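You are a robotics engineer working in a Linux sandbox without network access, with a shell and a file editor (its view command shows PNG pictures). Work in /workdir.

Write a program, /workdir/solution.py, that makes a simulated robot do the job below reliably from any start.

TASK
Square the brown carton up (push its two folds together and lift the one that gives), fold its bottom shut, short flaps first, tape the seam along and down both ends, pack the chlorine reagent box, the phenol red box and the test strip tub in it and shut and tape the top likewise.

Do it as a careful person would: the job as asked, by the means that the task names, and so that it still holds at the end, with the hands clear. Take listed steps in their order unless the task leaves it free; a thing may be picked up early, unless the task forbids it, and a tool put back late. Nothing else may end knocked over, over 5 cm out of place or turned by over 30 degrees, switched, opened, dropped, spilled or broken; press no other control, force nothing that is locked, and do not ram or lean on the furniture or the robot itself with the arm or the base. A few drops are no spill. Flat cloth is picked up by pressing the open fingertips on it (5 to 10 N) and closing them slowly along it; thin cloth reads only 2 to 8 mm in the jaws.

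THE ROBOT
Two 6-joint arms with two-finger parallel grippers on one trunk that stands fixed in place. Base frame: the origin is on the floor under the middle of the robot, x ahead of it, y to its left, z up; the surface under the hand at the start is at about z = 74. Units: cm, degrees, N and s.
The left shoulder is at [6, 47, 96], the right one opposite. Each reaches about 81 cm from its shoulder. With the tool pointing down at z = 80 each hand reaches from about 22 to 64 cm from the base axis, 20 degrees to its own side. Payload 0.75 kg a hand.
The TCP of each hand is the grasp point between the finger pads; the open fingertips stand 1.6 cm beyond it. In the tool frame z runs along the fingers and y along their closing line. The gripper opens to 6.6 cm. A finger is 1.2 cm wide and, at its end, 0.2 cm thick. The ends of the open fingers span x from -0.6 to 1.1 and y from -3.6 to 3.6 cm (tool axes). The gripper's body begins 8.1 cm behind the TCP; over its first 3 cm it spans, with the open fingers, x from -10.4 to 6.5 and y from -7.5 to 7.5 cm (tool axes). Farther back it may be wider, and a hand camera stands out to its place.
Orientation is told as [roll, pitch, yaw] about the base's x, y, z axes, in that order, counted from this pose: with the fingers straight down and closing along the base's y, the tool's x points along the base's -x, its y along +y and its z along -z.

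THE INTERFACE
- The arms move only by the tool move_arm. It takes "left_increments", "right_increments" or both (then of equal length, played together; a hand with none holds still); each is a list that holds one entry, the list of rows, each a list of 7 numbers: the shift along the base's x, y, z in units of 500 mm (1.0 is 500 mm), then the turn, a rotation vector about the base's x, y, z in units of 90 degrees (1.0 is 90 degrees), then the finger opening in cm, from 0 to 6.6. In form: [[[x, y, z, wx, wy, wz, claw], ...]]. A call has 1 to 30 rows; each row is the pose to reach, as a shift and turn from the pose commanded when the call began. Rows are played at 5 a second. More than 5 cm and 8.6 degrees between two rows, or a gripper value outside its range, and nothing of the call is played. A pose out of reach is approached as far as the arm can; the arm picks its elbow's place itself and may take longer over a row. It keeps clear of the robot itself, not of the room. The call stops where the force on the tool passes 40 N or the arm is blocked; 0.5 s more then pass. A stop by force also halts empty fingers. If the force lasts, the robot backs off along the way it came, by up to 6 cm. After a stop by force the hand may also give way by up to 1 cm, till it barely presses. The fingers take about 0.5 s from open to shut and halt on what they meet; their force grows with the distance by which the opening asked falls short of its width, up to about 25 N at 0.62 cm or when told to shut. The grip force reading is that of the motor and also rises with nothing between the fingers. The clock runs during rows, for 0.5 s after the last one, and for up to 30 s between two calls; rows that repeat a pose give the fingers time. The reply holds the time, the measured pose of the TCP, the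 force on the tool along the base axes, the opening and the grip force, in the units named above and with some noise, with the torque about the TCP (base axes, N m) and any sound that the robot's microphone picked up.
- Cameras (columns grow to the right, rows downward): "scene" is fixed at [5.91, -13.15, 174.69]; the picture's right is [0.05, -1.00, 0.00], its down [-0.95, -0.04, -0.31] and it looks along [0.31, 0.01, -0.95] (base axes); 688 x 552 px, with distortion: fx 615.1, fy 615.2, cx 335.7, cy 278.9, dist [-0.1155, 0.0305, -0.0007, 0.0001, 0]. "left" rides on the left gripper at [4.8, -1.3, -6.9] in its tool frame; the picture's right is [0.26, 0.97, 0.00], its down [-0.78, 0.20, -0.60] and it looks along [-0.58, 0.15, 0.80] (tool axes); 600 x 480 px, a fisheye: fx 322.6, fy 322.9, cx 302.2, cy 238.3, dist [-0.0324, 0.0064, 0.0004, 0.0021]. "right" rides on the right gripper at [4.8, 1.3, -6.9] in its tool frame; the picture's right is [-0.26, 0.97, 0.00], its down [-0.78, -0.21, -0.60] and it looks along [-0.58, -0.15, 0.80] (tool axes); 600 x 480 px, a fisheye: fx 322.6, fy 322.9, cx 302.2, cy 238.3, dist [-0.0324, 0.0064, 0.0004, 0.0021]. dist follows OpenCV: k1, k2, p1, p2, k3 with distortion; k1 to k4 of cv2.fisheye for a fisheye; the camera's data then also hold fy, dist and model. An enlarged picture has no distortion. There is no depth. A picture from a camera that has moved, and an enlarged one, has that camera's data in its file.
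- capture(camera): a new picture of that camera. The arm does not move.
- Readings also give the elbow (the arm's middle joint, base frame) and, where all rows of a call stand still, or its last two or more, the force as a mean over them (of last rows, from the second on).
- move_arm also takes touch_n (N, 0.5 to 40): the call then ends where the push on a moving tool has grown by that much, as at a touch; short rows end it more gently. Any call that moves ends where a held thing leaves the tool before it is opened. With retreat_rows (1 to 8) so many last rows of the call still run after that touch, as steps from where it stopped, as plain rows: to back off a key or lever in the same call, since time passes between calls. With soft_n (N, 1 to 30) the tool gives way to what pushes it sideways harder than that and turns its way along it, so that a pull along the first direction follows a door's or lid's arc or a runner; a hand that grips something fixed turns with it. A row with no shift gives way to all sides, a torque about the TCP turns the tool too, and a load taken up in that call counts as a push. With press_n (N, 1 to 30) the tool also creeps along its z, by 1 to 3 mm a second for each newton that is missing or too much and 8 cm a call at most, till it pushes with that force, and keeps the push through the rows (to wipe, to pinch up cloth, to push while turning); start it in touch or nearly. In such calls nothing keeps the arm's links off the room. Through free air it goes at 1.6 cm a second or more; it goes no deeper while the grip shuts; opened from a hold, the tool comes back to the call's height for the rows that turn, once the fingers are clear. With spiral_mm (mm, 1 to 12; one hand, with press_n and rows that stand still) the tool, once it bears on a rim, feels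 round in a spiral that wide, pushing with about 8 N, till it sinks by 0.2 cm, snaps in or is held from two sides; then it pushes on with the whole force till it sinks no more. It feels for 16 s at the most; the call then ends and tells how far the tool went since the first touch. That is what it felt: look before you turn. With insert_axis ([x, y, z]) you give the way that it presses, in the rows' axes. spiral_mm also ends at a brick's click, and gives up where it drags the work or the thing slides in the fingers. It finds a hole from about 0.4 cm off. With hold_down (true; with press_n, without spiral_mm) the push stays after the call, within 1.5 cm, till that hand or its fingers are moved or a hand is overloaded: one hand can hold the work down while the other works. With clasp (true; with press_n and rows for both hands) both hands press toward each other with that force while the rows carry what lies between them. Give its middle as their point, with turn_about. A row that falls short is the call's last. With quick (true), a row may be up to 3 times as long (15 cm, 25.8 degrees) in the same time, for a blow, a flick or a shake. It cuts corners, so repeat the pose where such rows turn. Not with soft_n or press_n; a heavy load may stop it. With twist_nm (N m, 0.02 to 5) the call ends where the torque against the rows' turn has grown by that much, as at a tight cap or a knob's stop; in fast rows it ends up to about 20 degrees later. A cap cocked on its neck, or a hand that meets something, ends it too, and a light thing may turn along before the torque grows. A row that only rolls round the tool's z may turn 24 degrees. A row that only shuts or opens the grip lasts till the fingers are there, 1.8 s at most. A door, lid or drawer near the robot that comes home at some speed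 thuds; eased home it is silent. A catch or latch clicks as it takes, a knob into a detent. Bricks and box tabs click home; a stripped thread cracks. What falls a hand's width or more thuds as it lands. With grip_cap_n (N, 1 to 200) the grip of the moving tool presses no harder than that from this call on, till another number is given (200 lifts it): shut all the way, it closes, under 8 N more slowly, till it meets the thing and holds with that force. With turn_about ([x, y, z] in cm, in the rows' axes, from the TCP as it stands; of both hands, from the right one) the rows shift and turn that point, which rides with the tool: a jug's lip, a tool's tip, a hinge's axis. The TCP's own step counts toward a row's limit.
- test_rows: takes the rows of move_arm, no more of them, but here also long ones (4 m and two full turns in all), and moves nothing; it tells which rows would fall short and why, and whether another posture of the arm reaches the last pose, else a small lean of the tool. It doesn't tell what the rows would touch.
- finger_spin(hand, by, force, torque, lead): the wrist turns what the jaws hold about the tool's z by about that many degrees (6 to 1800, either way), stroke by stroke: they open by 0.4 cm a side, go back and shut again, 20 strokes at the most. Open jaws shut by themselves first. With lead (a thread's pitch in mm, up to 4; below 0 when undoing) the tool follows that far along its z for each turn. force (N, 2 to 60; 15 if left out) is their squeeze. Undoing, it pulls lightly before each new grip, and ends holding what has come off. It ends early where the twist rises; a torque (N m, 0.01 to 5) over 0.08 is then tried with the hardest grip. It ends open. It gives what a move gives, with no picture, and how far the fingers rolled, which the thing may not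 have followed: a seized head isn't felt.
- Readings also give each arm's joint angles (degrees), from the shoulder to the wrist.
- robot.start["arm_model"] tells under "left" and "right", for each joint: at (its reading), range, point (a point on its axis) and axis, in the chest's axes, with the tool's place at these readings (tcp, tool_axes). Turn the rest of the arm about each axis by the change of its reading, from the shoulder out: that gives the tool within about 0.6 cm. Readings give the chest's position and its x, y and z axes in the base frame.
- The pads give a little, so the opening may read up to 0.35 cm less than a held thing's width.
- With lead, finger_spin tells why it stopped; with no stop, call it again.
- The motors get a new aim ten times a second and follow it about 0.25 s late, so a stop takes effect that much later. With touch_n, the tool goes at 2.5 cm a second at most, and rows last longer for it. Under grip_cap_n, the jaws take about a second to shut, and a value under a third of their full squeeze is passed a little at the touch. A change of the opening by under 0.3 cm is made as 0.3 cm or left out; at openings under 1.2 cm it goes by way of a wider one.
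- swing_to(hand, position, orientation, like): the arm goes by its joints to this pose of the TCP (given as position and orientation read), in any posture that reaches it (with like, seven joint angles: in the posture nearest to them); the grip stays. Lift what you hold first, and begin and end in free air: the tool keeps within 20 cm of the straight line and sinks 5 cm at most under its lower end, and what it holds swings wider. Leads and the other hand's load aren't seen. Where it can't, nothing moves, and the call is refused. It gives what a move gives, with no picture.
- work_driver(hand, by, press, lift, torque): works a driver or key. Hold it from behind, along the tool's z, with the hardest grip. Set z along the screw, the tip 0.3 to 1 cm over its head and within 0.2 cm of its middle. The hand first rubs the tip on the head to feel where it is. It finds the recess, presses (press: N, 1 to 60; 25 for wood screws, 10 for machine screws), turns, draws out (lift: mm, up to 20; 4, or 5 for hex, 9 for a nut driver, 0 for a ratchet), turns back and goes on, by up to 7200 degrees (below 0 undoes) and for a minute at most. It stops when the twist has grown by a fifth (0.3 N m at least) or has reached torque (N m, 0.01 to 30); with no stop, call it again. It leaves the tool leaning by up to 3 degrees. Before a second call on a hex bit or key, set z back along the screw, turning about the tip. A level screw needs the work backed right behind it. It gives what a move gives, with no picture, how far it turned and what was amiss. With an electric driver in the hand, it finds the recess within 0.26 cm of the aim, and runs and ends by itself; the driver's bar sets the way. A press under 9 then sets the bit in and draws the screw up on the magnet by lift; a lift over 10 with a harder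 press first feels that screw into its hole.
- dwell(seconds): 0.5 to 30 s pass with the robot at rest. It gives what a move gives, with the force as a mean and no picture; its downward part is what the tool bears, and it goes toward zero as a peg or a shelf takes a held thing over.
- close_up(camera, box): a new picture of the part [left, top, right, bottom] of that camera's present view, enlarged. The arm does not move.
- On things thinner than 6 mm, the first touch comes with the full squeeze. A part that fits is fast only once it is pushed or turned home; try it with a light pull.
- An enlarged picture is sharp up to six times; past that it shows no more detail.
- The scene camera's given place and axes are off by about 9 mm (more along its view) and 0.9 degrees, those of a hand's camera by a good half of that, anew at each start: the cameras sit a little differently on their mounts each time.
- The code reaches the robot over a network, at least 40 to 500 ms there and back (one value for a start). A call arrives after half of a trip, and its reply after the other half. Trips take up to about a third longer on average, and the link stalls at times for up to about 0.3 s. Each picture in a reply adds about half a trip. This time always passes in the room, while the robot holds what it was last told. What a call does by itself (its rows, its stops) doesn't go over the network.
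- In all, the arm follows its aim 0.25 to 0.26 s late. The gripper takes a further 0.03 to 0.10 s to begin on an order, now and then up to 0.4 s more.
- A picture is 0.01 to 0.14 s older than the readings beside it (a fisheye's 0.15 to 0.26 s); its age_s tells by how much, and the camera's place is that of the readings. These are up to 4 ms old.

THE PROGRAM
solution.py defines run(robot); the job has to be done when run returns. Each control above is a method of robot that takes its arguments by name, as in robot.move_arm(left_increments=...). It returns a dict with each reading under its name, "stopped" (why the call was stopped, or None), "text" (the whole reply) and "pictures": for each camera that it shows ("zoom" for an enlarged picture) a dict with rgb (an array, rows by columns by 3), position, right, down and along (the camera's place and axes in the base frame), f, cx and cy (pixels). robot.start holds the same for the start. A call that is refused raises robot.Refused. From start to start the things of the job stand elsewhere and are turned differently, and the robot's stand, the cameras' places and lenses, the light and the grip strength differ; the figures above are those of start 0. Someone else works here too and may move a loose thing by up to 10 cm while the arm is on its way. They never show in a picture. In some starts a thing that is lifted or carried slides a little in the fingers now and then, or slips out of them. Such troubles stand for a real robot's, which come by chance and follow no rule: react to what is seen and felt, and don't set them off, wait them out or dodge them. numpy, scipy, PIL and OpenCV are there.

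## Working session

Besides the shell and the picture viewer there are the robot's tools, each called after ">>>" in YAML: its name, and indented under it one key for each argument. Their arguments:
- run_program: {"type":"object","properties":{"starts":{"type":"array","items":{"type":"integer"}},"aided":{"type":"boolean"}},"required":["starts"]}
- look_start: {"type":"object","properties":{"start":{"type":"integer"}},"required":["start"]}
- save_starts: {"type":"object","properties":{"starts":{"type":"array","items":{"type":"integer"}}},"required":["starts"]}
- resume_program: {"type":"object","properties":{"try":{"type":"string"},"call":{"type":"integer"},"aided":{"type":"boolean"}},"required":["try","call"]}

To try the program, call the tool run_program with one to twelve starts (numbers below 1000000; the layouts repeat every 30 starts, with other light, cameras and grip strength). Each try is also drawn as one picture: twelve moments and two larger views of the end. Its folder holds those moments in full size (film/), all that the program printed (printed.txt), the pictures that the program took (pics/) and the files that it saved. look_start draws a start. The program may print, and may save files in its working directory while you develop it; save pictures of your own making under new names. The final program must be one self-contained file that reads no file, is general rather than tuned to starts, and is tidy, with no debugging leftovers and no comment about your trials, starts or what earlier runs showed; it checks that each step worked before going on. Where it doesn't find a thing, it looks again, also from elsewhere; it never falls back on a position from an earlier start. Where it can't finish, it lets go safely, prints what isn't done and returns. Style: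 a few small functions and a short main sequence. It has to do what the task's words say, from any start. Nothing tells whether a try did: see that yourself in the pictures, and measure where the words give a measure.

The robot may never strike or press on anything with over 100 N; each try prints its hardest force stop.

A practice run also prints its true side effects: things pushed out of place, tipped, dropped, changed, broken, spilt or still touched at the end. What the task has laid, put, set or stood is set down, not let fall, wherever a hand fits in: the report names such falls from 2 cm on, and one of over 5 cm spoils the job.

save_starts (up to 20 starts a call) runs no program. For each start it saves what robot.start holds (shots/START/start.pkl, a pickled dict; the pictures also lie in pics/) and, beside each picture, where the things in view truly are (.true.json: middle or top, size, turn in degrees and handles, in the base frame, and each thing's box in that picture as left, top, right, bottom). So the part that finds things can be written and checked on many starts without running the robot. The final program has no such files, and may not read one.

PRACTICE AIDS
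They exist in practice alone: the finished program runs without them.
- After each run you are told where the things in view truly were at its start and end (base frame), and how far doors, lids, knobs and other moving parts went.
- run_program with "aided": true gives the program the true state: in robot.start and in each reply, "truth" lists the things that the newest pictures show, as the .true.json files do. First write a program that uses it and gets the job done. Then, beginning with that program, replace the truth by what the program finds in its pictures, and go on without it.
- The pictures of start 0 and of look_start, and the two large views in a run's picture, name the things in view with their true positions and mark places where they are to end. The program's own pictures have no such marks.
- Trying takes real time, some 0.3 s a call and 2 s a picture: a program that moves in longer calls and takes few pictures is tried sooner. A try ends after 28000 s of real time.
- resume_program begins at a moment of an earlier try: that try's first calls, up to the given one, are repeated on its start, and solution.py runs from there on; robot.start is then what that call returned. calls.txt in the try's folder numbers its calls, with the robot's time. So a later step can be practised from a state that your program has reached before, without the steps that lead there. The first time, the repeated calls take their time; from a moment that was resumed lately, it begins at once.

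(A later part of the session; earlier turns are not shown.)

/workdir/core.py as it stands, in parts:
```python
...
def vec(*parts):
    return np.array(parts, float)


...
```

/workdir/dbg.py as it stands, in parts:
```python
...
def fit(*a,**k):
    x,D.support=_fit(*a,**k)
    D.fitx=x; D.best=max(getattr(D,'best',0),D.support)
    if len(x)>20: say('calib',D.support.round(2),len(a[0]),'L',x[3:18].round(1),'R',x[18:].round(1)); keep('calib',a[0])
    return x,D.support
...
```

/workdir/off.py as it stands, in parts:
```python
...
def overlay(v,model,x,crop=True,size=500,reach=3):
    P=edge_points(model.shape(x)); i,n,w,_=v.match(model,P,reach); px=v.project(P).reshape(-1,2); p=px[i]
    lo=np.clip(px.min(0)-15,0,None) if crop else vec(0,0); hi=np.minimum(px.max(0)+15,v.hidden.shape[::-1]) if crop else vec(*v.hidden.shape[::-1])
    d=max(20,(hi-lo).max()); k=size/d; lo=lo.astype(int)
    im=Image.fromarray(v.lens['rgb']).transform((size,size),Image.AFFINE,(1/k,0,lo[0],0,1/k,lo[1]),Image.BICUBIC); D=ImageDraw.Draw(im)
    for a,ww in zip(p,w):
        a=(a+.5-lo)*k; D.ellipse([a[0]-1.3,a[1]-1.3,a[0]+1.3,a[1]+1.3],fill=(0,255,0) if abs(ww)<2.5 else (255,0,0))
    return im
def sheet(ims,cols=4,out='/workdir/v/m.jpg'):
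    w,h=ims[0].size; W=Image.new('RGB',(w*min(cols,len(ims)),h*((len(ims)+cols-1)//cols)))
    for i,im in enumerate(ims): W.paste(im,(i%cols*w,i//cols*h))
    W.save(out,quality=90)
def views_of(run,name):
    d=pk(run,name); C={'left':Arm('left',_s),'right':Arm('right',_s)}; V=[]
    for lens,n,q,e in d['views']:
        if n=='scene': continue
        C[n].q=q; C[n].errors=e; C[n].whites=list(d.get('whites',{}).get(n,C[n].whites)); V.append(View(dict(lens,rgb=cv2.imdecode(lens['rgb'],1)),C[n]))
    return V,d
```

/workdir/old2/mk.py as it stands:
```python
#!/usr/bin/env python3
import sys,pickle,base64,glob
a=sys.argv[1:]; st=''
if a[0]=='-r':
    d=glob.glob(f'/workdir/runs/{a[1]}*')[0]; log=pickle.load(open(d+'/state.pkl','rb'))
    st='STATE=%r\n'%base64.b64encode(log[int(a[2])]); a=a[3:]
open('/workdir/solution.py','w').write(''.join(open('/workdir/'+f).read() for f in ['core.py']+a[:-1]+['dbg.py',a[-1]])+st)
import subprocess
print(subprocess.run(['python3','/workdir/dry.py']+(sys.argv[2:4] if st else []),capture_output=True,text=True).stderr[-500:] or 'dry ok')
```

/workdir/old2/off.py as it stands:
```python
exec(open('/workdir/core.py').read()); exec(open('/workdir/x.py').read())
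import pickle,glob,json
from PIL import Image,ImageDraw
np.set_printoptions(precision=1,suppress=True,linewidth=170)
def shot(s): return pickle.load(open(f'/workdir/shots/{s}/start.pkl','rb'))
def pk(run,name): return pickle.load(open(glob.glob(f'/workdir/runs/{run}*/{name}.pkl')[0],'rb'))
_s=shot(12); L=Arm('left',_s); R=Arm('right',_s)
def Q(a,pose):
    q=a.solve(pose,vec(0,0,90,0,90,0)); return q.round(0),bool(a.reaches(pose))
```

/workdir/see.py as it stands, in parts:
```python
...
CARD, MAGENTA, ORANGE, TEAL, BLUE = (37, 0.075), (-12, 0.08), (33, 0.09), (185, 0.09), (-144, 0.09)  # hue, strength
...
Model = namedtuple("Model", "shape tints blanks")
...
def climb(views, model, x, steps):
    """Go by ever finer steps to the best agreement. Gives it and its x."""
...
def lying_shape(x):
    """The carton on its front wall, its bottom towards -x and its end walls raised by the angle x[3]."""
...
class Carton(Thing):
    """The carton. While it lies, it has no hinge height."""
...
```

```bash
cd /workdir && cat dbg.py mk.py; cat lg ms tr_; ls; nproc
```

```text
# ---- dev harness
import pickle, base64, time, traceback, sys
from PIL import Image
np.set_printoptions(precision=2,suppress=True,linewidth=200)
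class D: known={}; fresh=set(); base=0; calls=0; log={}; last=None; t=0; finds=0; heard=[]; shots=0
LOG=sys.stdout if 'dry' in __import__('os').getcwd() else open('log.txt','w')
def say(*a): print(f'[{D.base+D.calls}]',' '.join(' '.join(str(x) for x in a).split()).replace('[ ','[').replace('. ',' ').replace('.]',']').replace(' ]',']'),file=LOG,flush=True)
class Spy:
    def __init__(s,r): s.r=r; s.start=r.start; s.Refused=r.Refused; s.see(r.start)
    def see(s,r):
        if 'truth' in r: D.known.update({t['name']:t for t in r['truth']}); D.fresh={t['name'] for t in r['truth']}
        if 'left_position' in r: D.last={k:v for k,v in r.items() if k!='pictures'}
        h=[l[7:] for l in r.get('text','').split('\n') if l.startswith('heard')]; D.heard+=h
        if r.get('stopped'): say('STOP',r['stopped'][:130])
        elif ' short' in r.get('text',''): say('TEXT',[l[:200] for l in r['text'].split('\n') if 'short' in l])
    def __getattr__(s,n):
        def f(**k):
            r=getattr(s.r,n)(**k); D.calls+=1
            if D.calls>globals().get('CAP',1e9): say('CAP'); raise SystemExit
            s.see(r); return r
        return f
def flaps():
    fl={}
    for n,t in D.known.items():
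        n=n.split()
        if n[0]=='brown' and 'now' in t:
            k=''.join(w[0] for w in n[2:]); fl['W' if k[1]=='w' else k[:2]]=180-t['now'] if k=='bw' else t['now']
    return ' '.join(f'{k}={v:.0f}' for k,v in sorted(fl.items()) if abs(v)>0.7)
def true_x(th):
    t=D.known.get({'carton':'brown carton','tape gun':'blue tape gun'}.get(th.name,th.name))
    if not t: return None
    if th.name!='carton': return vec(*t['centre'][:2],t['yaw'])
    if len(th.x)==4: return vec(*t['centre'][:2],t['yaw']+90)
    l,r=(D.known.get(f'brown carton {s} wall') for s in ('left','right'))
    if l and r:
        l,r=vec(*l['centre']),vec(*r['centre']); return vec(*(l+r)[:2]/2,th.x[2]+wrap(heading(l-r)-90-th.x[2],180))
def line(tag='',*arms):
    o=tag
    for a in arms: o+=f" {a.name[0].upper()}{a.pose[0].round(1)} e{a.error.round(1)} F{np.round(D.last[a.name+'_force'])}"+(f" w{a.width}" if a.grip<6.6 else '')
    t=D.known.get('brown carton'); h=D.heard[:]; D.heard.clear()
    say(o,f"C{t['centre']} y{t['yaw']:.0f} t{t['tilt']}" if t else '',flaps(),h or '')
def keep(file,views,**k):
    pickle.dump(dict(views=[(dict(v.lens,rgb=cv2.imencode('.jpg',v.lens['rgb'],[1,95])[1]),v.arm.name,v.q,v.arm.errors) for v in views],whites={v.arm.name:v.arm.whites[:15] for v in views},known=D.known,**k),open(file+'.pkl','wb'))
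_fit=fit
def fit(*a,**k):
    x,D.support=_fit(*a,**k)
    D.fitx=x; D.best=max(getattr(D,'best',0),D.support)
    if len(x)>20: say('calib',D.support.round(2),len(a[0]),'L',x[3:18].round(1),'R',x[18:].round(1)); keep('calib',a[0])
    return x,D.support
_find=Thing.find
def find(th,views,*a,**k):
    x0=th.x.copy(); n=f'f{D.base+D.calls:04d}'; keep(n,views,name=th.name,x=x0,hinge=getattr(th,'hinge',None)); D.best=0
    try: r=_find(th,views,*a,**k)
    except Trouble: say('NOT FOUND',th.name,round(float(D.best),2),true_x(th)); raise
    t=true_x(th); d='?' if t is None else np.r_[th.x[:2]-t[:2],0 if 'tub' in th.name else wrap(th.x[2]-t[2])].round(1)
    say('find',th.name[:6],''.join(v.arm.name[0] for v in views),th.x.round(1),'err',d,f's{D.best:.2f} moved {r:.1f}',flaps() if th.name=='carton' else ''); return r
Thing.find=find
_stayed=Thing.stayed
def stayed(th,views):
    keep(f'f{D.base+D.calls:04d}',views,name=th.name,x=th.x,hinge=getattr(th,'hinge',None)); r=_stayed(th,views)
    if not r or D.support<0.7: say('stayed',r,round(float(D.support),2),(D.fitx-th.x).round(1))
    return r
Thing.stayed=stayed
_recover=recover
def recover(rig):
    e=sys.exc_info()[1]; say('TROUBLE',e,[f.name for f in traceback.extract_tb(e.__traceback__)][1:4] if e else ''); line('',*rig.arms)
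    if globals().get('STRICT'): raise SystemExit
    _recover(rig)
_play=Rig.play
def play(rig,tracks,*a,**k):
    for arm,rows in tracks.items():
        for q in rows:
            if (q<JOINT_RANGE[:,0]-3).any() or (q>JOINT_RANGE[:,1]+3).any(): say('RANGE',arm.name,q.round(0),[f.name for f in traceback.extract_stack()][-5:-1]); break
    _play(rig,tracks,*a,**k); st=traceback.extract_stack(); fs=[f for f in st if f.name in TRACE]
    if fs and 'brown carton' in D.known and not any(f.name in ('withdraw','swing','settle','rise') for f in st):
        f=fs[-1]; c=D.things[0]; t=true_x(c); P=c.pose; o=f'{f.name[:6]}:{(f.line or "")[4:22]}|'
        for arm in tracks: o+=f" {arm.name[0].upper()}{((arm.pose[0]-P[0])@P[1]).round(2)} e{(arm.error@P[1]).round(1)} F{np.round(D.last[arm.name+'_force'])}"+(f" w{arm.width}" if arm.grip<6.6 else '')
        h=D.heard[:]; D.heard.clear(); tt=D.known['brown carton']
        say(o,'C',np.r_[((vec(*t[:2],74)-P[0])@P[1])[:2],wrap(t[2]-c.x[2])].round(1) if t is not None else '',f"z{tt['centre'][2]} t{tt['tilt']}",flaps(),h or '')
Rig.play=play; TRACE=()
def snap(rig,c,name=None,at=None,half=90):
    v=rig.look(c)[0]; p=v.lens
    if at is not None:
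        u,w=v.project(vec(*at)); H,W=p['rgb'].shape[:2]; hv=half*H/W; u=np.clip(u,half,W-half); w=np.clip(w,hv,H-hv)
        p=rig.robot.close_up(camera=c.name,box=[int(u-half),int(w-hv),int(u+half),int(w+hv)])['pictures']['zoom']
    if name is None: name=f'a{D.shots:02d}'; D.shots+=1
    Image.fromarray(p['rgb']).save(name+'.png'); keep(name,[v]); return v
def mark(rig,things,tag):
    st=([{k:v for k,v in o.__dict__.items() if k not in('model','robot','stand','left','right','arms')} for o in (rig.left,rig.right,rig,*things)],D.known,D.base+D.calls,D.last)
    D.log[tag]=pickle.dumps(st); pickle.dump(D.log,open('state.pkl','wb'))
def run(robot):
    st=pickle.loads(base64.b64decode(STATE)) if 'STATE' in globals() else None
    if st and 'left_position' not in robot.start: robot.start=dict(st[3],**robot.start)
    robot=Spy(robot); rig=Rig(robot); carton,items,gun=Carton(),contents(),Gun(); things=[carton,*items,gun]
    if st:
        for o,d in zip((rig.left,rig.right,rig,*things),[d for d in st[0] if set(d)!={'errors'}]): o.__dict__.update(d)
        D.known,D.base=st[1],st[2]
        if len(carton.x)>4: carton.model=standing(carton.hinge)
    D.rig,D.things=rig,things
    steps=work(rig,carton,items,gun)
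    try:
        for i,(name,step,*args) in enumerate(steps):
            if i<FIRST: continue
            mark(rig,things,i); say(f'== {i} {name} t={D.last["clock"]:.0f}')
            if i>LAST: break
            attempt(rig,step,*args)
        else: mark(rig,things,len(steps)); say(f'== end t={D.last["clock"]:.0f}')
        if 'extra' in globals(): extra(rig,carton,items,gun)
    except Trouble as e: say('GAVE UP',e)
    except SystemExit: pass
    except Exception:
        if LOG is sys.stdout: raise
        say('CRASH',traceback.format_exc()[-900:]); print('crash')
def scene(rig,tag=None):
    p=rig.robot.capture(camera='scene')['pictures']['scene']
    Image.fromarray(p['rgb']).save(f's{D.shots:02d}.png'); D.shots+=1
    if tag is not None: line(tag,*rig.arms)
def gtrue(rig,tag=''):
    """hold parameters from the truth"""
    arm=rig.right; g=D.known['blue tape gun']; p,R=arm.pose_at(arm.q); off=getattr(D,'gauge',vec(-0.7,-0.1,0))
    c=R.T@(vec(*g['centre'])+off-p); h=R.T@(vec(*g['handles'][0])+off-p)
    F=D.things[0].facing(ZERO,np.eye(3)); d=unit(c-h); n=unit(np.cross(d,Y)); n=n if n[2]<0 else -n
    x=rot(n,-11)@d; y=np.cross(n,x); G=np.column_stack([x,y,n]); tcp=vec(0,0,2.9)-G.T@c
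    say(tag,f"p{np.degrees(np.arcsin(G[2,0])):.0f} k{-np.degrees(np.arcsin(G[1,0])):.0f}",(tcp-GRASP).round(1),'ro',((p+R@(c+G@(ROLLER-Z*2.9))-F[0])@F[1]).round(1),f"w{arm.width}",'' if 'blue tape gun' in D.fresh else 'STALE',D.heard[:] or ''); D.heard.clear()
    return tcp,G.T
_filled=filled
def filled(rig,carton):
    a=_filled(rig,carton); t=true_x(carton); o=''
    if t is not None:
        T=on_table(*t[:2],wrap(t[2],90))
        for it in D.things[1:4]:
            k=D.known[it.name]; p=(vec(*k['centre'])-T[0])@T[1]
            if norm(p[:2])<13: o+=f" {it.name[:2]}{p.round(1)}y{wrap(k['yaw']-t[2],180):.0f}t{k['tilt']}"
    say('filled',a,o); return a
#!/usr/bin/env python3
"""mk.py [-r TRY STEP] [-l LAST] [-s] [extra.py]"""
import sys,pickle,base64,glob,subprocess
a=sys.argv[1:]; tail='FIRST,LAST=0,99\n'; first=0; last=99; st=''; ex=''; dry=[]
while a:
    k=a.pop(0)
    if k=='-r':
        d=glob.glob(f'/workdir/runs/{a.pop(0)}*')[0]; tag=a.pop(0); tag=int(tag) if tag.isdigit() else tag; b=pickle.load(open(d+'/state.pkl','rb'))[tag]
        first=tag if isinstance(tag,int) else 99; st+='STATE=%r\n'%base64.b64encode(b); print('resume',d.split('/')[-1],'call',pickle.loads(b)[2]); dry=[d.split('start')[-1]]
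    elif k=='-l': last=int(a.pop(0))
    elif k=='-t': st+='TRACE=%r\n'%a.pop(0).split(',')
    elif k=='-c': st+='CAP=%d\n'%int(a.pop(0))
    elif k=='-s': st+='STRICT=1\n'
    else: ex+=open(k).read()
src=''.join(open('/workdir/'+f).read() for f in ('core.py','see.py','job.py','main.py','dbg.py'))+ex+f'FIRST,LAST={first},{last}\n'+st
open('/workdir/solution.py','w').write(src)
r=subprocess.run(['python3','/workdir/dry.py']+dry,capture_output=True,text=True); print(r.stdout[-1500:],r.stderr[-1200:])
#!/bin/bash
# lg RUN [from-step] [n]
for d in runs/$1*; do echo "#### $d"; grep -v '|' $d/log.txt | cut -c1-150 | awk -v s="== ${2:-2} " 'index($0,s){p=1} p||/TROUB|NOT|stayed|STOP|TEXT/' | head -${3:-36}; done
#!/usr/bin/env python3
"""ms RUN glob [cols] [crop l,t,r,b] [size]"""
import sys,glob
from PIL import Image
a=sys.argv; fs=sorted(glob.glob(f'/workdir/runs/{a[1]}*/{a[2]}.png')); cols=int(a[3]) if len(a)>3 else 4
ims=[Image.open(f).convert('RGB') for f in fs]
if len(a)>4 and a[4]!='-': ims=[im.crop(tuple(map(int,a[4].split(',')))) for im in ims]
w=int(a[5]) if len(a)>5 else 1280//cols; h=w*ims[0].size[1]//ims[0].size[0]
W=Image.new('RGB',(w*min(cols,len(ims)),h*((len(ims)+cols-1)//cols)))
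for i,im in enumerate(ims): W.paste(im.resize((w,h),Image.LANCZOS),(i%cols*w,i//cols*h))
W.save('/workdir/v/m.jpg',quality=90); print(len(ims))
#!/bin/bash
# tr_ RUN from to
awk -F'[][]' -v a=$2 -v b=$3 '$2>=a && $2<=b' runs/$1*/log.txt | cut -c1-${4:-170}
an20.py
an21.py
an22.py
an23.py
an24.py
an25.py
an26.py
an27.py
an28.py
an29.py
an30.py
an31.py
an32.py
an33.py
core.py
dbg.py
dev.py
dry.py
dry_extra.py
ed.py
job.py
kin.py
lg
lib.py
main.py
mk.py
mk.sh
mont.py
ms
off.py
old
old2
pics
reg.py
runs
see.py
shots
solution.py
start0
tab.py
tr_
v
x.py
x1.py
x2.py
x3.py
2
```

```bash
cd /workdir && python3 mk.py -c 1300 && timeout 550 python3 dry.py $(seq 0 29) 2>&1 | tail -50; cat dry.py | head -80
```

```text
12
 dry
 ['[405] == end t=0']
 [117] CLEAR carton left ['overbend', 'stop_left_fold', 'hover', 'swing'] [44.9 12 83.1]
 [131] CLEAR left ['hover', 'swing', 'play'] [41.4 20.8 83.8] 78.5 34.1 49.4
 [131] CLEAR right ['hover', 'swing', 'play'] [39.8 -22.9 83.8] 78.5 31.8 47.1
 [226] CLEAR left ['hover', 'swing', 'play'] [39.7 11.2 86.8] 77.2 33.6 49.7
 [226] CLEAR right ['hover', 'swing', 'play'] [33.3 -25.2 86.8] 77.2 23.3 39.4
 
 [233] CLEAR left ['hover', 'swing', 'play'] [39.7 11.2 86.8] 77.2 33.6 49.7
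 [233] CLEAR right ['hover', 'swing', 'play'] [33.3 -25.2 86.8] 77.2 23.3 39.4
24
 dry
 ['[410] == end t=0']
 [127] CLEAR carton left ['overbend', 'stop_left_fold', 'hover', 'swing'] [44.9 12 83.1]
 [141] CLEAR left ['hover', 'swing', 'play'] [41.4 20.8 83.8] 78.5 34.1 49.4
 [141] CLEAR right ['hover', 'swing', 'play'] [39.8 -22.9 83.8] 78.5 31.8 47.1
 [235] CLEAR left ['hover', 'swing', 'play'] [39.7 11.2 86.8] 77.2 33.6 49.7
 [235] CLEAR right ['hover', 'swing', 'play'] [33.3 -25.2 86.8] 77.2 23.3 39.4
25
 dry
 ['[401] == end t=0']
 [116] CLEAR carton left ['overbend', 'stop_left_fold', 'hover', 'swing'] [44.9 12 83.1]
 [130] CLEAR left ['hover', 'swing', 'play'] [41.4 20.8 83.8] 78.5 34.1 49.4
 [130] CLEAR right ['hover', 'swing', 'play'] [39.8 -22.9 83.8] 78.5 31.8 47.1
 [224] CLEAR left ['hover', 'swing', 'play'] [39.7 11.2 86.8] 77.2 33.6 49.7
 [224] CLEAR right ['hover', 'swing', 'play'] [33.3 -25.2 86.8] 77.2 23.3 39.4
26
 dry
 ['[411] == end t=0']
 [125] CLEAR carton left ['overbend', 'stop_left_fold', 'hover', 'swing'] [44.9 12 83.1]
 [139] CLEAR left ['hover', 'swing', 'play'] [41.4 20.8 83.8] 78.5 34.1 49.4
 [139] CLEAR right ['hover', 'swing', 'play'] [39.8 -22.9 83.8] 78.5 31.8 47.1
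 [233] CLEAR left ['hover', 'swing', 'play'] [39.7 11.2 86.8] 77.2 33.6 49.7
 [233] CLEAR right ['hover', 'swing', 'play'] [33.3 -25.2 86.8] 77.2 23.3 39.4
27
 dry
 ['[424] == end t=0']
 [138] CLEAR carton left ['overbend', 'stop_left_fold', 'hover', 'swing'] [44.9 12 83.1]
 [152] CLEAR left ['hover', 'swing', 'play'] [41.4 20.8 83.8] 78.5 34.1 49.4
 [152] CLEAR right ['hover', 'swing', 'play'] [39.8 -22.9 83.8] 78.5 31.8 47.1
 [246] CLEAR left ['hover', 'swing', 'play'] [39.7 11.2 86.8] 77.2 33.6 49.7
 [246] CLEAR right ['hover', 'swing', 'play'] [33.3 -25.2 86.8] 77.2 23.3 39.4
28
 dry
 ['[416] == end t=0']
 [128] CLEAR carton left ['overbend', 'stop_left_fold', 'hover', 'swing'] [44.9 12 83.1]
 [142] CLEAR left ['hover', 'swing', 'play'] [41.4 20.8 83.8] 78.5 34.1 49.4
 [142] CLEAR right ['hover', 'swing', 'play'] [39.8 -22.9 83.8] 78.5 31.8 47.1
 [237] CLEAR left ['hover', 'swing', 'play'] [39.7 11.2 86.8] 77.2 33.6 49.7
 [237] CLEAR right ['hover', 'swing', 'play'] [33.3 -25.2 86.8] 77.2 23.3 39.4
29
 dry
 ['[416] == end t=0']
 [128] CLEAR carton left ['overbend', 'stop_left_fold', 'hover', 'swing'] [44.9 12 83.1]
 [142] CLEAR left ['hover', 'swing', 'play'] [41.4 20.8 83.8] 78.5 34.1 49.4
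 [142] CLEAR right ['hover', 'swing', 'play'] [39.8 -22.9 83.8] 78.5 31.8 47.1
 [237] CLEAR left ['hover', 'swing', 'play'] [39.7 11.2 86.8] 77.2 33.6 49.7
 [237] CLEAR right ['hover', 'swing', 'play'] [33.3 -25.2 86.8] 77.2 23.3 39.4
"""Runs solution.py against a mock that only follows the commands."""
import sys,pickle,glob,os,io,json,contextlib,numpy as np,runpy
os.makedirs('/tmp/dry',exist_ok=True); os.chdir('/tmp/dry')
for s in (sys.argv[1:] or ['12']):
    g=runpy.run_path('/workdir/solution.py'); g=g['run'].__globals__; vec=g['vec']
    st=pickle.load(open(f'/workdir/shots/{int(s)%30}/start.pkl','rb')); known=json.load(open('/workdir/v/layouts.json'))[str(int(s)%30)]
    class Mock:
        Refused=ZeroDivisionError
        def __init__(s): s.start=dict(st,truth=[])
        def __getattr__(s,n):
            def f(**k):
                for v in (k.get('left_increments'),k.get('right_increments')):
                    if v:
                        a=np.vstack([np.zeros(7),v[0]]); r=g['Rotation'].from_rotvec(a[:,3:6]*90,degrees=True)
                        assert np.linalg.norm(np.diff(a[:,:3],axis=0),axis=1).max()*50<5 and np.degrees((r[1:]*r[:-1].inv()).magnitude()).max()<8.6,'row too long'
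                return dict(s.start,stopped=None,text='',pictures=dict(st['pictures'],zoom=st['pictures']['scene']))
            return f
    rd=g['Arm'].read
    def read(s,r):
        if not hasattr(s,'joints'): return rd(s,r)
        s.q=s.joints; s.width=s.grip or getattr(g['D'],'width',0)
    g['Arm'].read=read
    def find(th,views,*a,**k):
        if not th.x[:2].any(): th.x[:3]=known[th.name]
        if hasattr(th,'width'): g['D'].width=th.width
        if th.name=='carton' and len(th.x)==4 and g['D'].calls>getattr(g['D'],'bore',1e9): th.x[:3]=44.2,-1,-2
        import traceback
        if th.name=='carton' and len(th.x)==4 and th.x[3]<6 and 'square' in [f.name for f in traceback.extract_stack()]:
            g['D'].sq=getattr(g['D'],'sq',0)+1
            if g['D'].sq>3: th.x[3]=10
        return 0
    g['Thing'].find=find
    g['Thing'].stayed=lambda *a:True
    def guesses(th,views): find(th,views); return [th.x]
    g['Thing'].guesses=guesses
    def bear(rig,arm,force,most,**k): rig.go(arm,push=force); g['D'].bore=g['D'].calls
    g['Rig'].bear=bear
    g['Rig'].look=lambda s,*c:[]
    g['fit']=lambda v,m,x,*a,**k:(np.array(x,float),1)
    g['keep']=lambda *a,**k:0; g['snap']=g['scene']=g['gtrue']=lambda *a,**k:0; g['STRICT']=1
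    if os.path.exists('/workdir/dry_extra.py'): exec(open('/workdir/dry_extra.py').read())
    o=io.StringIO()
    g['LOG']=o
    try:
        with contextlib.redirect_stdout(o): g['run'](Mock())
    finally:
        L=o.getvalue().split('\n'); bad=[l for l in L if any(w in l for w in ('CRASH','RANGE','TROUBLE','GAVE','CLEAR'))]
        if os.environ.get('VERBOSE'): print(o.getvalue())
        print(s,'dry',[l for l in L if '==' in l][-1:],*bad[:5],sep='\n ' if bad else ' ')
```

```bash
cd /workdir && cat an33.py; cat an25.py; cat off.py; ls runs | tail -30; ls runs/*/calib.pkl | wc -l
```

```text
from off import *
exec(open('job.py').read())
for n in ('a00','a01','a02'):
    V,d=views_of('095',n); view=V[0]; pose=on_table(36,-1.8,-91)
    inside = np.stack(np.meshgrid(np.arange(-7, 7, 0.5), np.arange(-10.5, 10.5, 0.5), 4), -1)[:, :, 0]
    s=sample(view.score((CARD,)), view.project(point(pose, inside))); print([np.sum(s<t)/4 for t in (0.02,0,-0.02,-0.04)],np.isnan(s).sum()/4,np.nanmedian(s))
V,d=views_of('071_start28','calib'); c=Carton(); arms={v.arm.name:v.arm for v in V}
for a in arms.values(): a.errors=np.zeros(15)
for yaw in (0,14,34,54):
    t0=time.time(); print(yaw,climb(V,c.model,vec(34,-10,yaw,2),vec(2,2,8,0)),time.time()-t0)
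from off import *
import sys
AE=vec(*[0.35]*6,.6,.6,.6,2,2,2,.5,.5,.5); rng=np.random.default_rng(0)
for run in ('070_start28','069_start28','070_start5','070_start12'):
    V,d=views_of(run,'calib'); t=d['known']['brown carton']; arms={v.arm.name:v.arm for v in V}
    def shape(x):
        arms['left'].errors,arms['right'].errors=np.split(x[3:],2); return lying_shape([*x[:3],2])
    T=vec(*t['centre'][:2],t['yaw']+90); G=rng.normal(0,1,(5,3))*(4,4,6)
    for reaches in ((40,30,20,12,8,5,3,3),(50,40,30,30,20,20,12,12,8,8,5,3,3)):
        t0=time.time(); print(run,[round(float(fit(V,Model(shape,(CARD,),0),np.r_[T+g,np.zeros(30)],np.r_[5,5,8,AE,AE],reaches)[1]),2) for g in G],round(time.time()-t0))
exec(open('/workdir/core.py').read()); exec(open('/workdir/see.py').read())
import pickle,glob,json,time
from PIL import Image,ImageDraw
np.set_printoptions(precision=2,suppress=True,linewidth=170)
def shot(s): return pickle.load(open(f'/workdir/shots/{s}/start.pkl','rb'))
def pk(run,name): return pickle.load(open(glob.glob(f'/workdir/runs/{run}*/{name}.pkl')[0],'rb'))
def truth(s):
    k={}
    for f in glob.glob(f'/workdir/shots/{s}/pics/*.true.json'): k.update({t['name']:t for t in json.load(open(f))['things']})
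    return k
_s=shot(12); L=Arm('left',_s); R=Arm('right',_s)
def Q(a,pose): return a.solve(pose).round(0),bool(a.reaches(pose))
def overlay(v,model,x,crop=True,size=500,reach=3):
    P=edge_points(model.shape(x)); i,n,w,_=v.match(model,P,reach); px=v.project(P).reshape(-1,2); p=px[i]
    lo=np.clip(px.min(0)-15,0,None) if crop else vec(0,0); hi=np.minimum(px.max(0)+15,v.hidden.shape[::-1]) if crop else vec(*v.hidden.shape[::-1])
    d=max(20,(hi-lo).max()); k=size/d; lo=lo.astype(int)
    im=Image.fromarray(v.lens['rgb']).transform((size,size),Image.AFFINE,(1/k,0,lo[0],0,1/k,lo[1]),Image.BICUBIC); D=ImageDraw.Draw(im)
    for a,ww in zip(p,w):
        a=(a+.5-lo)*k; D.ellipse([a[0]-1.3,a[1]-1.3,a[0]+1.3,a[1]+1.3],fill=(0,255,0) if abs(ww)<2.5 else (255,0,0))
    return im
def sheet(ims,cols=4,out='/workdir/v/m.jpg'):
    w,h=ims[0].size; W=Image.new('RGB',(w*min(cols,len(ims)),h*((len(ims)+cols-1)//cols)))
    for i,im in enumerate(ims): W.paste(im,(i%cols*w,i//cols*h))
    W.save(out,quality=90)
def views_of(run,name):
    d=pk(run,name); C={'left':Arm('left',_s),'right':Arm('right',_s)}; V=[]
    for lens,n,q,e in d['views']:
        if n=='scene': continue
        C[n].q=q; C[n].errors=e; C[n].whites=list(d.get('whites',{}).get(n,C[n].whites)); V.append(View(dict(lens,rgb=cv2.imdecode(lens['rgb'],1)),C[n]))
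    return V,d
070_start5
071_start12
071_start28
071_start5
072_start12
073_start12
074_start12
075_start12
076_start12
077_start12
078_start12
079_start12
080_start12
081_start12
082_start12
083_start12
084_start12
085_start12
086_start12
087_start12
088_start12
089_start12
090_start12
091_start12
092_start12
093_start12
094_start12
095_start12
096_start12
097_start12
11
```

```bash
cd /workdir && ls runs/*/calib.pkl; cat > an34.py <<'E'
from off import *
import sys
AE=vec(*[0.35]*6,.6,.6,.6,2,2,2,.5,.5,.5)
V,d=views_of('071_start28','calib'); t=d['known']['brown carton']; arms={v.arm.name:v.arm for v in V}
def shape(x):
    arms['left'].errors,arms['right'].errors=np.split(x[3:],2); return lying_shape([*x[:3],2])
T=vec(*t['centre'][:2],t['yaw']+90); print(T,len(V))
c=Carton()
for a in arms.values(): a.errors=np.zeros(15)
_,g=climb(V,c.model,vec(*T,2),vec(2,2,8,0)); print(g)
for n in ('left','right'): print(n,climb([v for v in V if v.arm.name==n],c.model,vec(*T,2),vec(2,2,8,0)))
x,s=fit(V,Model(shape,(CARD,),0),np.r_[g[:3],np.zeros(30)],np.r_[5,5,8,AE,AE],(50,40,30,30,20,20,12,12,8,5,3,3)); print(x,s)
x,s=fit(V,Model(shape,(CARD,),0),np.r_[T,np.zeros(30)],np.r_[5,5,8,AE,AE],(50,40,30,30,20,20,12,12,8,5,3,3)); print(x,s)
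for a in arms.values(): a.errors=np.zeros(15)
sheet([overlay(v,c.model,g,crop=False,size=300) for v in V],6)
E
python3 an34.py
```

```text
runs/067_start12/calib.pkl
runs/067_start17/calib.pkl
runs/069_start12/calib.pkl
runs/069_start28/calib.pkl
runs/069_start5/calib.pkl
runs/070_start12/calib.pkl
runs/070_start28/calib.pkl
runs/070_start5/calib.pkl
runs/071_start12/calib.pkl
runs/071_start28/calib.pkl
runs/071_start5/calib.pkl
[ 34.4 -10.8  34. ] 21
[33.9 -7.3 34.   2. ]
left (np.float64(5253.67154020948), array([ 21.4, -14.3, 112. ,   2. ]))
right (np.float64(8346.481219447827), array([33.9, -6.8, 34. ,  2. ]))
[ 34.42 -10.94  33.29  -0.52  -0.02   0.95  -0.13  -0.74  -0.13  -1.41  -0.16   0.02   4.2    2.09   4.78   0.76  -0.49  -0.43   0.08  -0.03  -0.31  -0.45  -0.15   0.04
   0.42  -0.06   0.04  -3.74  -0.85   1.34  -0.77   0.52   0.14] 0.9095468706402011
[ 34.42 -10.96  33.27  -0.52  -0.02   0.95  -0.13  -0.74  -0.13  -1.4   -0.15   0.01   4.21   2.09   4.78   0.77  -0.5   -0.43   0.09  -0.02  -0.31  -0.44  -0.16   0.04
   0.41  -0.06   0.05  -3.74  -0.85   1.35  -0.77   0.5    0.15] 0.9105248620538742
```

View /workdir/v/m.jpg

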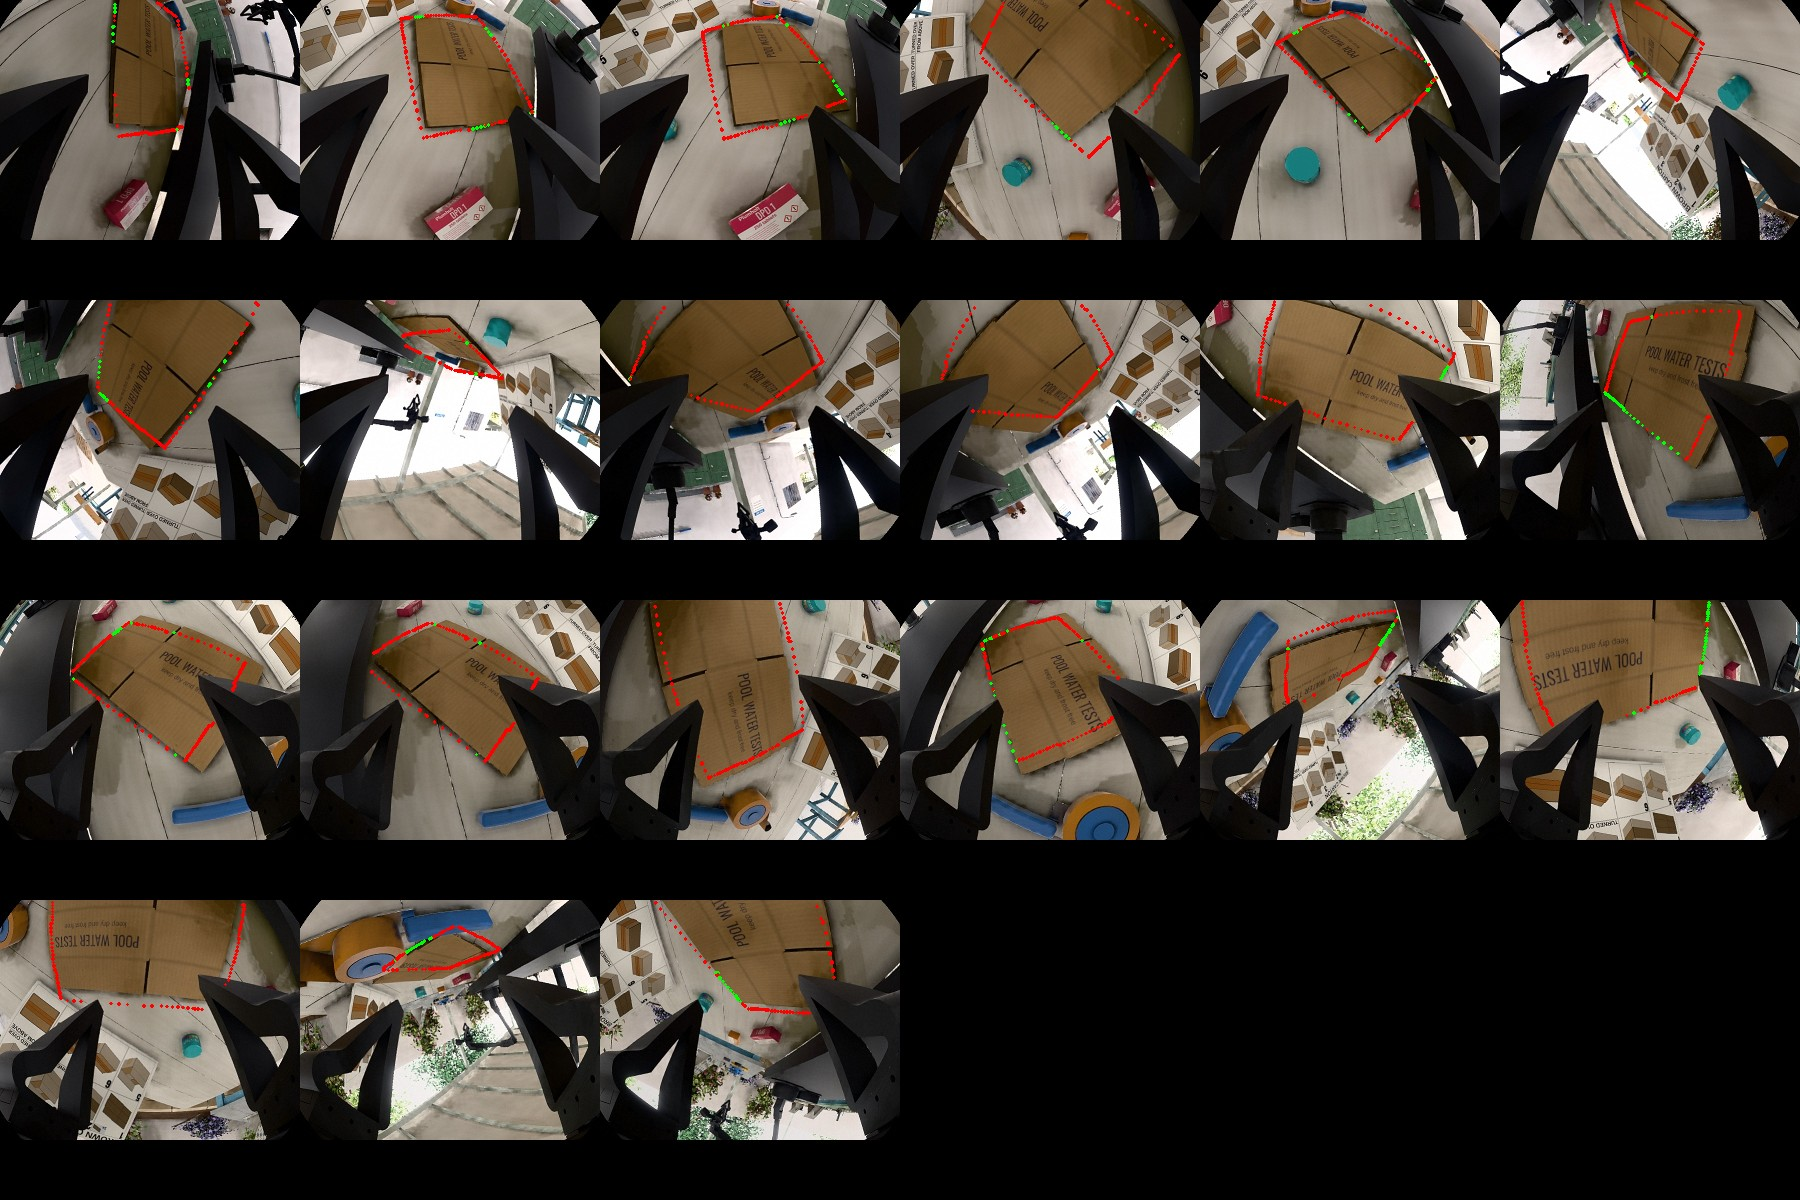

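```bash
cd /workdir && head -12 runs/071_start28/log.txt | cut -c1-250; head -5 runs/070_start28/log.txt | cut -c1-250; cat > an34.py <<'E'
from off import *
import sys
AE=vec(*[0.35]*6,.6,.6,.6,2,2,2,.5,.5,.5)
rng=np.random.default_rng(1)
for run in ('071_start28','070_start28','069_start28','067_start17','071_start5'):
  V,d=views_of(run,'calib'); t=d['known']['brown carton']; arms={v.arm.name:v.arm for v in V}
  def shape(x):
    arms['left'].errors,arms['right'].errors=np.split(x[3:],2); return lying_shape([*x[:3],2])
  T=vec(*t['centre'][:2],t['yaw']+90); print(run,T,len(V))
  c=Carton()
  for k in range(3):
    for a in arms.values(): a.errors=np.zeros(15)
    g0=T+rng.normal(0,1,3)*(4,4,12)
    _,g=climb(V,c.model,vec(*g0,2),vec(2,2,8,0))
    x,s=fit(V,Model(shape,(CARD,),0),np.r_[g[:3],np.zeros(30)],np.r_[5,5,8,AE,AE],(50,40,30,30,20,20,12,12,8,5,3,3)); print(g0,g,x[:3],s)
E
python3 an34.py
```

```text
[0] == 0 find the carton t=0
[52] calib 0.12 21 L [-0.2 0.2 -0 -0.1 -0.4 0 -0.1 -0.2 -0 3.2 2.5 -1 0.1 -0.1 0.2] R [0.2 0 0.2 -0 0.1 -0.1 0.1 -0.3 -0.4 -3.1 -0.9 -4 -0.1 0.2 0]
[52] TROUBLE the pictures of the carton do not agree ['calibrate']
[52] L[29.7 51.9 104.2] e[-0.3 -0.1 0.2] F[2 1 0] R[29.9 -52.1 104.4] e[-0.1 -0.1 0.4] F[-0 -0 -5] C[34.4, -10.8, 74.2] y-56 t0 W=2
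[0] == 0 find the carton t=0
[52] calib 0.35 21 L [-0.5 0.1 0.3 0.2 -0.5 -0.2 -1.4 0.5 0.1 4.1 1.9 5.5 0.9 -0.3 0.3] R [0.2 0.3 -0.2 -0.2 -0.3 0 0.7 -0.2 -0.1 -3.5 -0.6 2.2 -0.9 0.3 0.3]
[52] TROUBLE the pictures of the carton do not agree ['calibrate']
[52] L[30.1 52.1 104.6] e[0.1 0.1 0.6] F[1 -1 -0] R[29.9 -52 104.3] e[-0.1 -0 0.3] F[-0 -0 -4] C[34.4, -10.8, 74.2] y-56 t0 W=2
071_start28 [ 34.4 -10.8  34. ] 21
[35.78 -7.51 37.97] [33.78 -7.51 33.97  2.  ] [ 34.42 -10.94  33.28] 0.9116681945796351
[29.19 -7.18 39.36] [33.19 -8.18 37.36  2.  ] [ 34.41 -10.94  33.28] 0.9112889220720289
[32.25 -8.48 38.37] [32.75 -7.98 38.37  2.  ] [ 34.41 -10.94  33.28] 0.9125905667992112
070_start28 [ 34.4 -10.8  34. ] 21
[ 35.58 -10.69  40.56] [34.58 -7.69 32.56  2.  ] [ 34.32 -10.76  33.27] 0.9088864656887876
[ 31.45 -11.45  28.21] [33.45 -7.95 36.21  2.  ] [ 34.32 -10.75  33.26] 0.9070879281532426
[ 36.8  -10.64  30.49] [33.8  -7.64 34.49  2.  ] [ 34.32 -10.75  33.27] 0.9079683319589811
069_start28 [ 34.4 -10.8  34. ] 21
[ 31.27 -11.83  34.1 ] [33.77 -7.83 36.1   2.  ] [ 34.28 -10.96  33.39] 0.9013767127046344
[33.3  -5.62 46.08] [32.8  -7.62 38.08  2.  ] [ 34.28 -10.95  33.39] 0.9033021633583891
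[ 23.56 -18.36  31.9 ] [33.06 -7.36 37.9   2.  ] [ 34.28 -10.96  33.4 ] 0.9040913798439579
067_start17 [ 38.5 -28.6   9. ] 18
[ 36.81 -27.75  11.61] [ 38.31 -29.75   9.61   2.  ] [ 38.37 -28.29   8.96] 0.9727885434723018
[ 46.97 -33.05   4.47] [ 38.47 -29.55  10.47   2.  ] [ 38.37 -28.29   8.97] 0.9728009665650575
[ 46.67 -26.01  16.96] [ 38.67 -29.51   8.96   2.  ] [ 38.38 -28.29   8.97] 0.9732907295679963
071_start5 [ 36.6 -23.1  12. ] 19
[ 34.54 -29.69  14.01] [ 38.04 -20.19  16.01   2.  ] [ 35.98 -23.61  12.03] 0.9744150908487623
[ 37.04 -28.01   3.8 ] [ 39.04 -20.01  11.8    2.  ] [ 35.99 -23.61  12.02] 0.9734709021130799
[ 36.31 -26.88  10.82] [ 39.31 -20.38  10.82   2.  ] [ 35.99 -23.62  12.02] 0.9735496146963989
```

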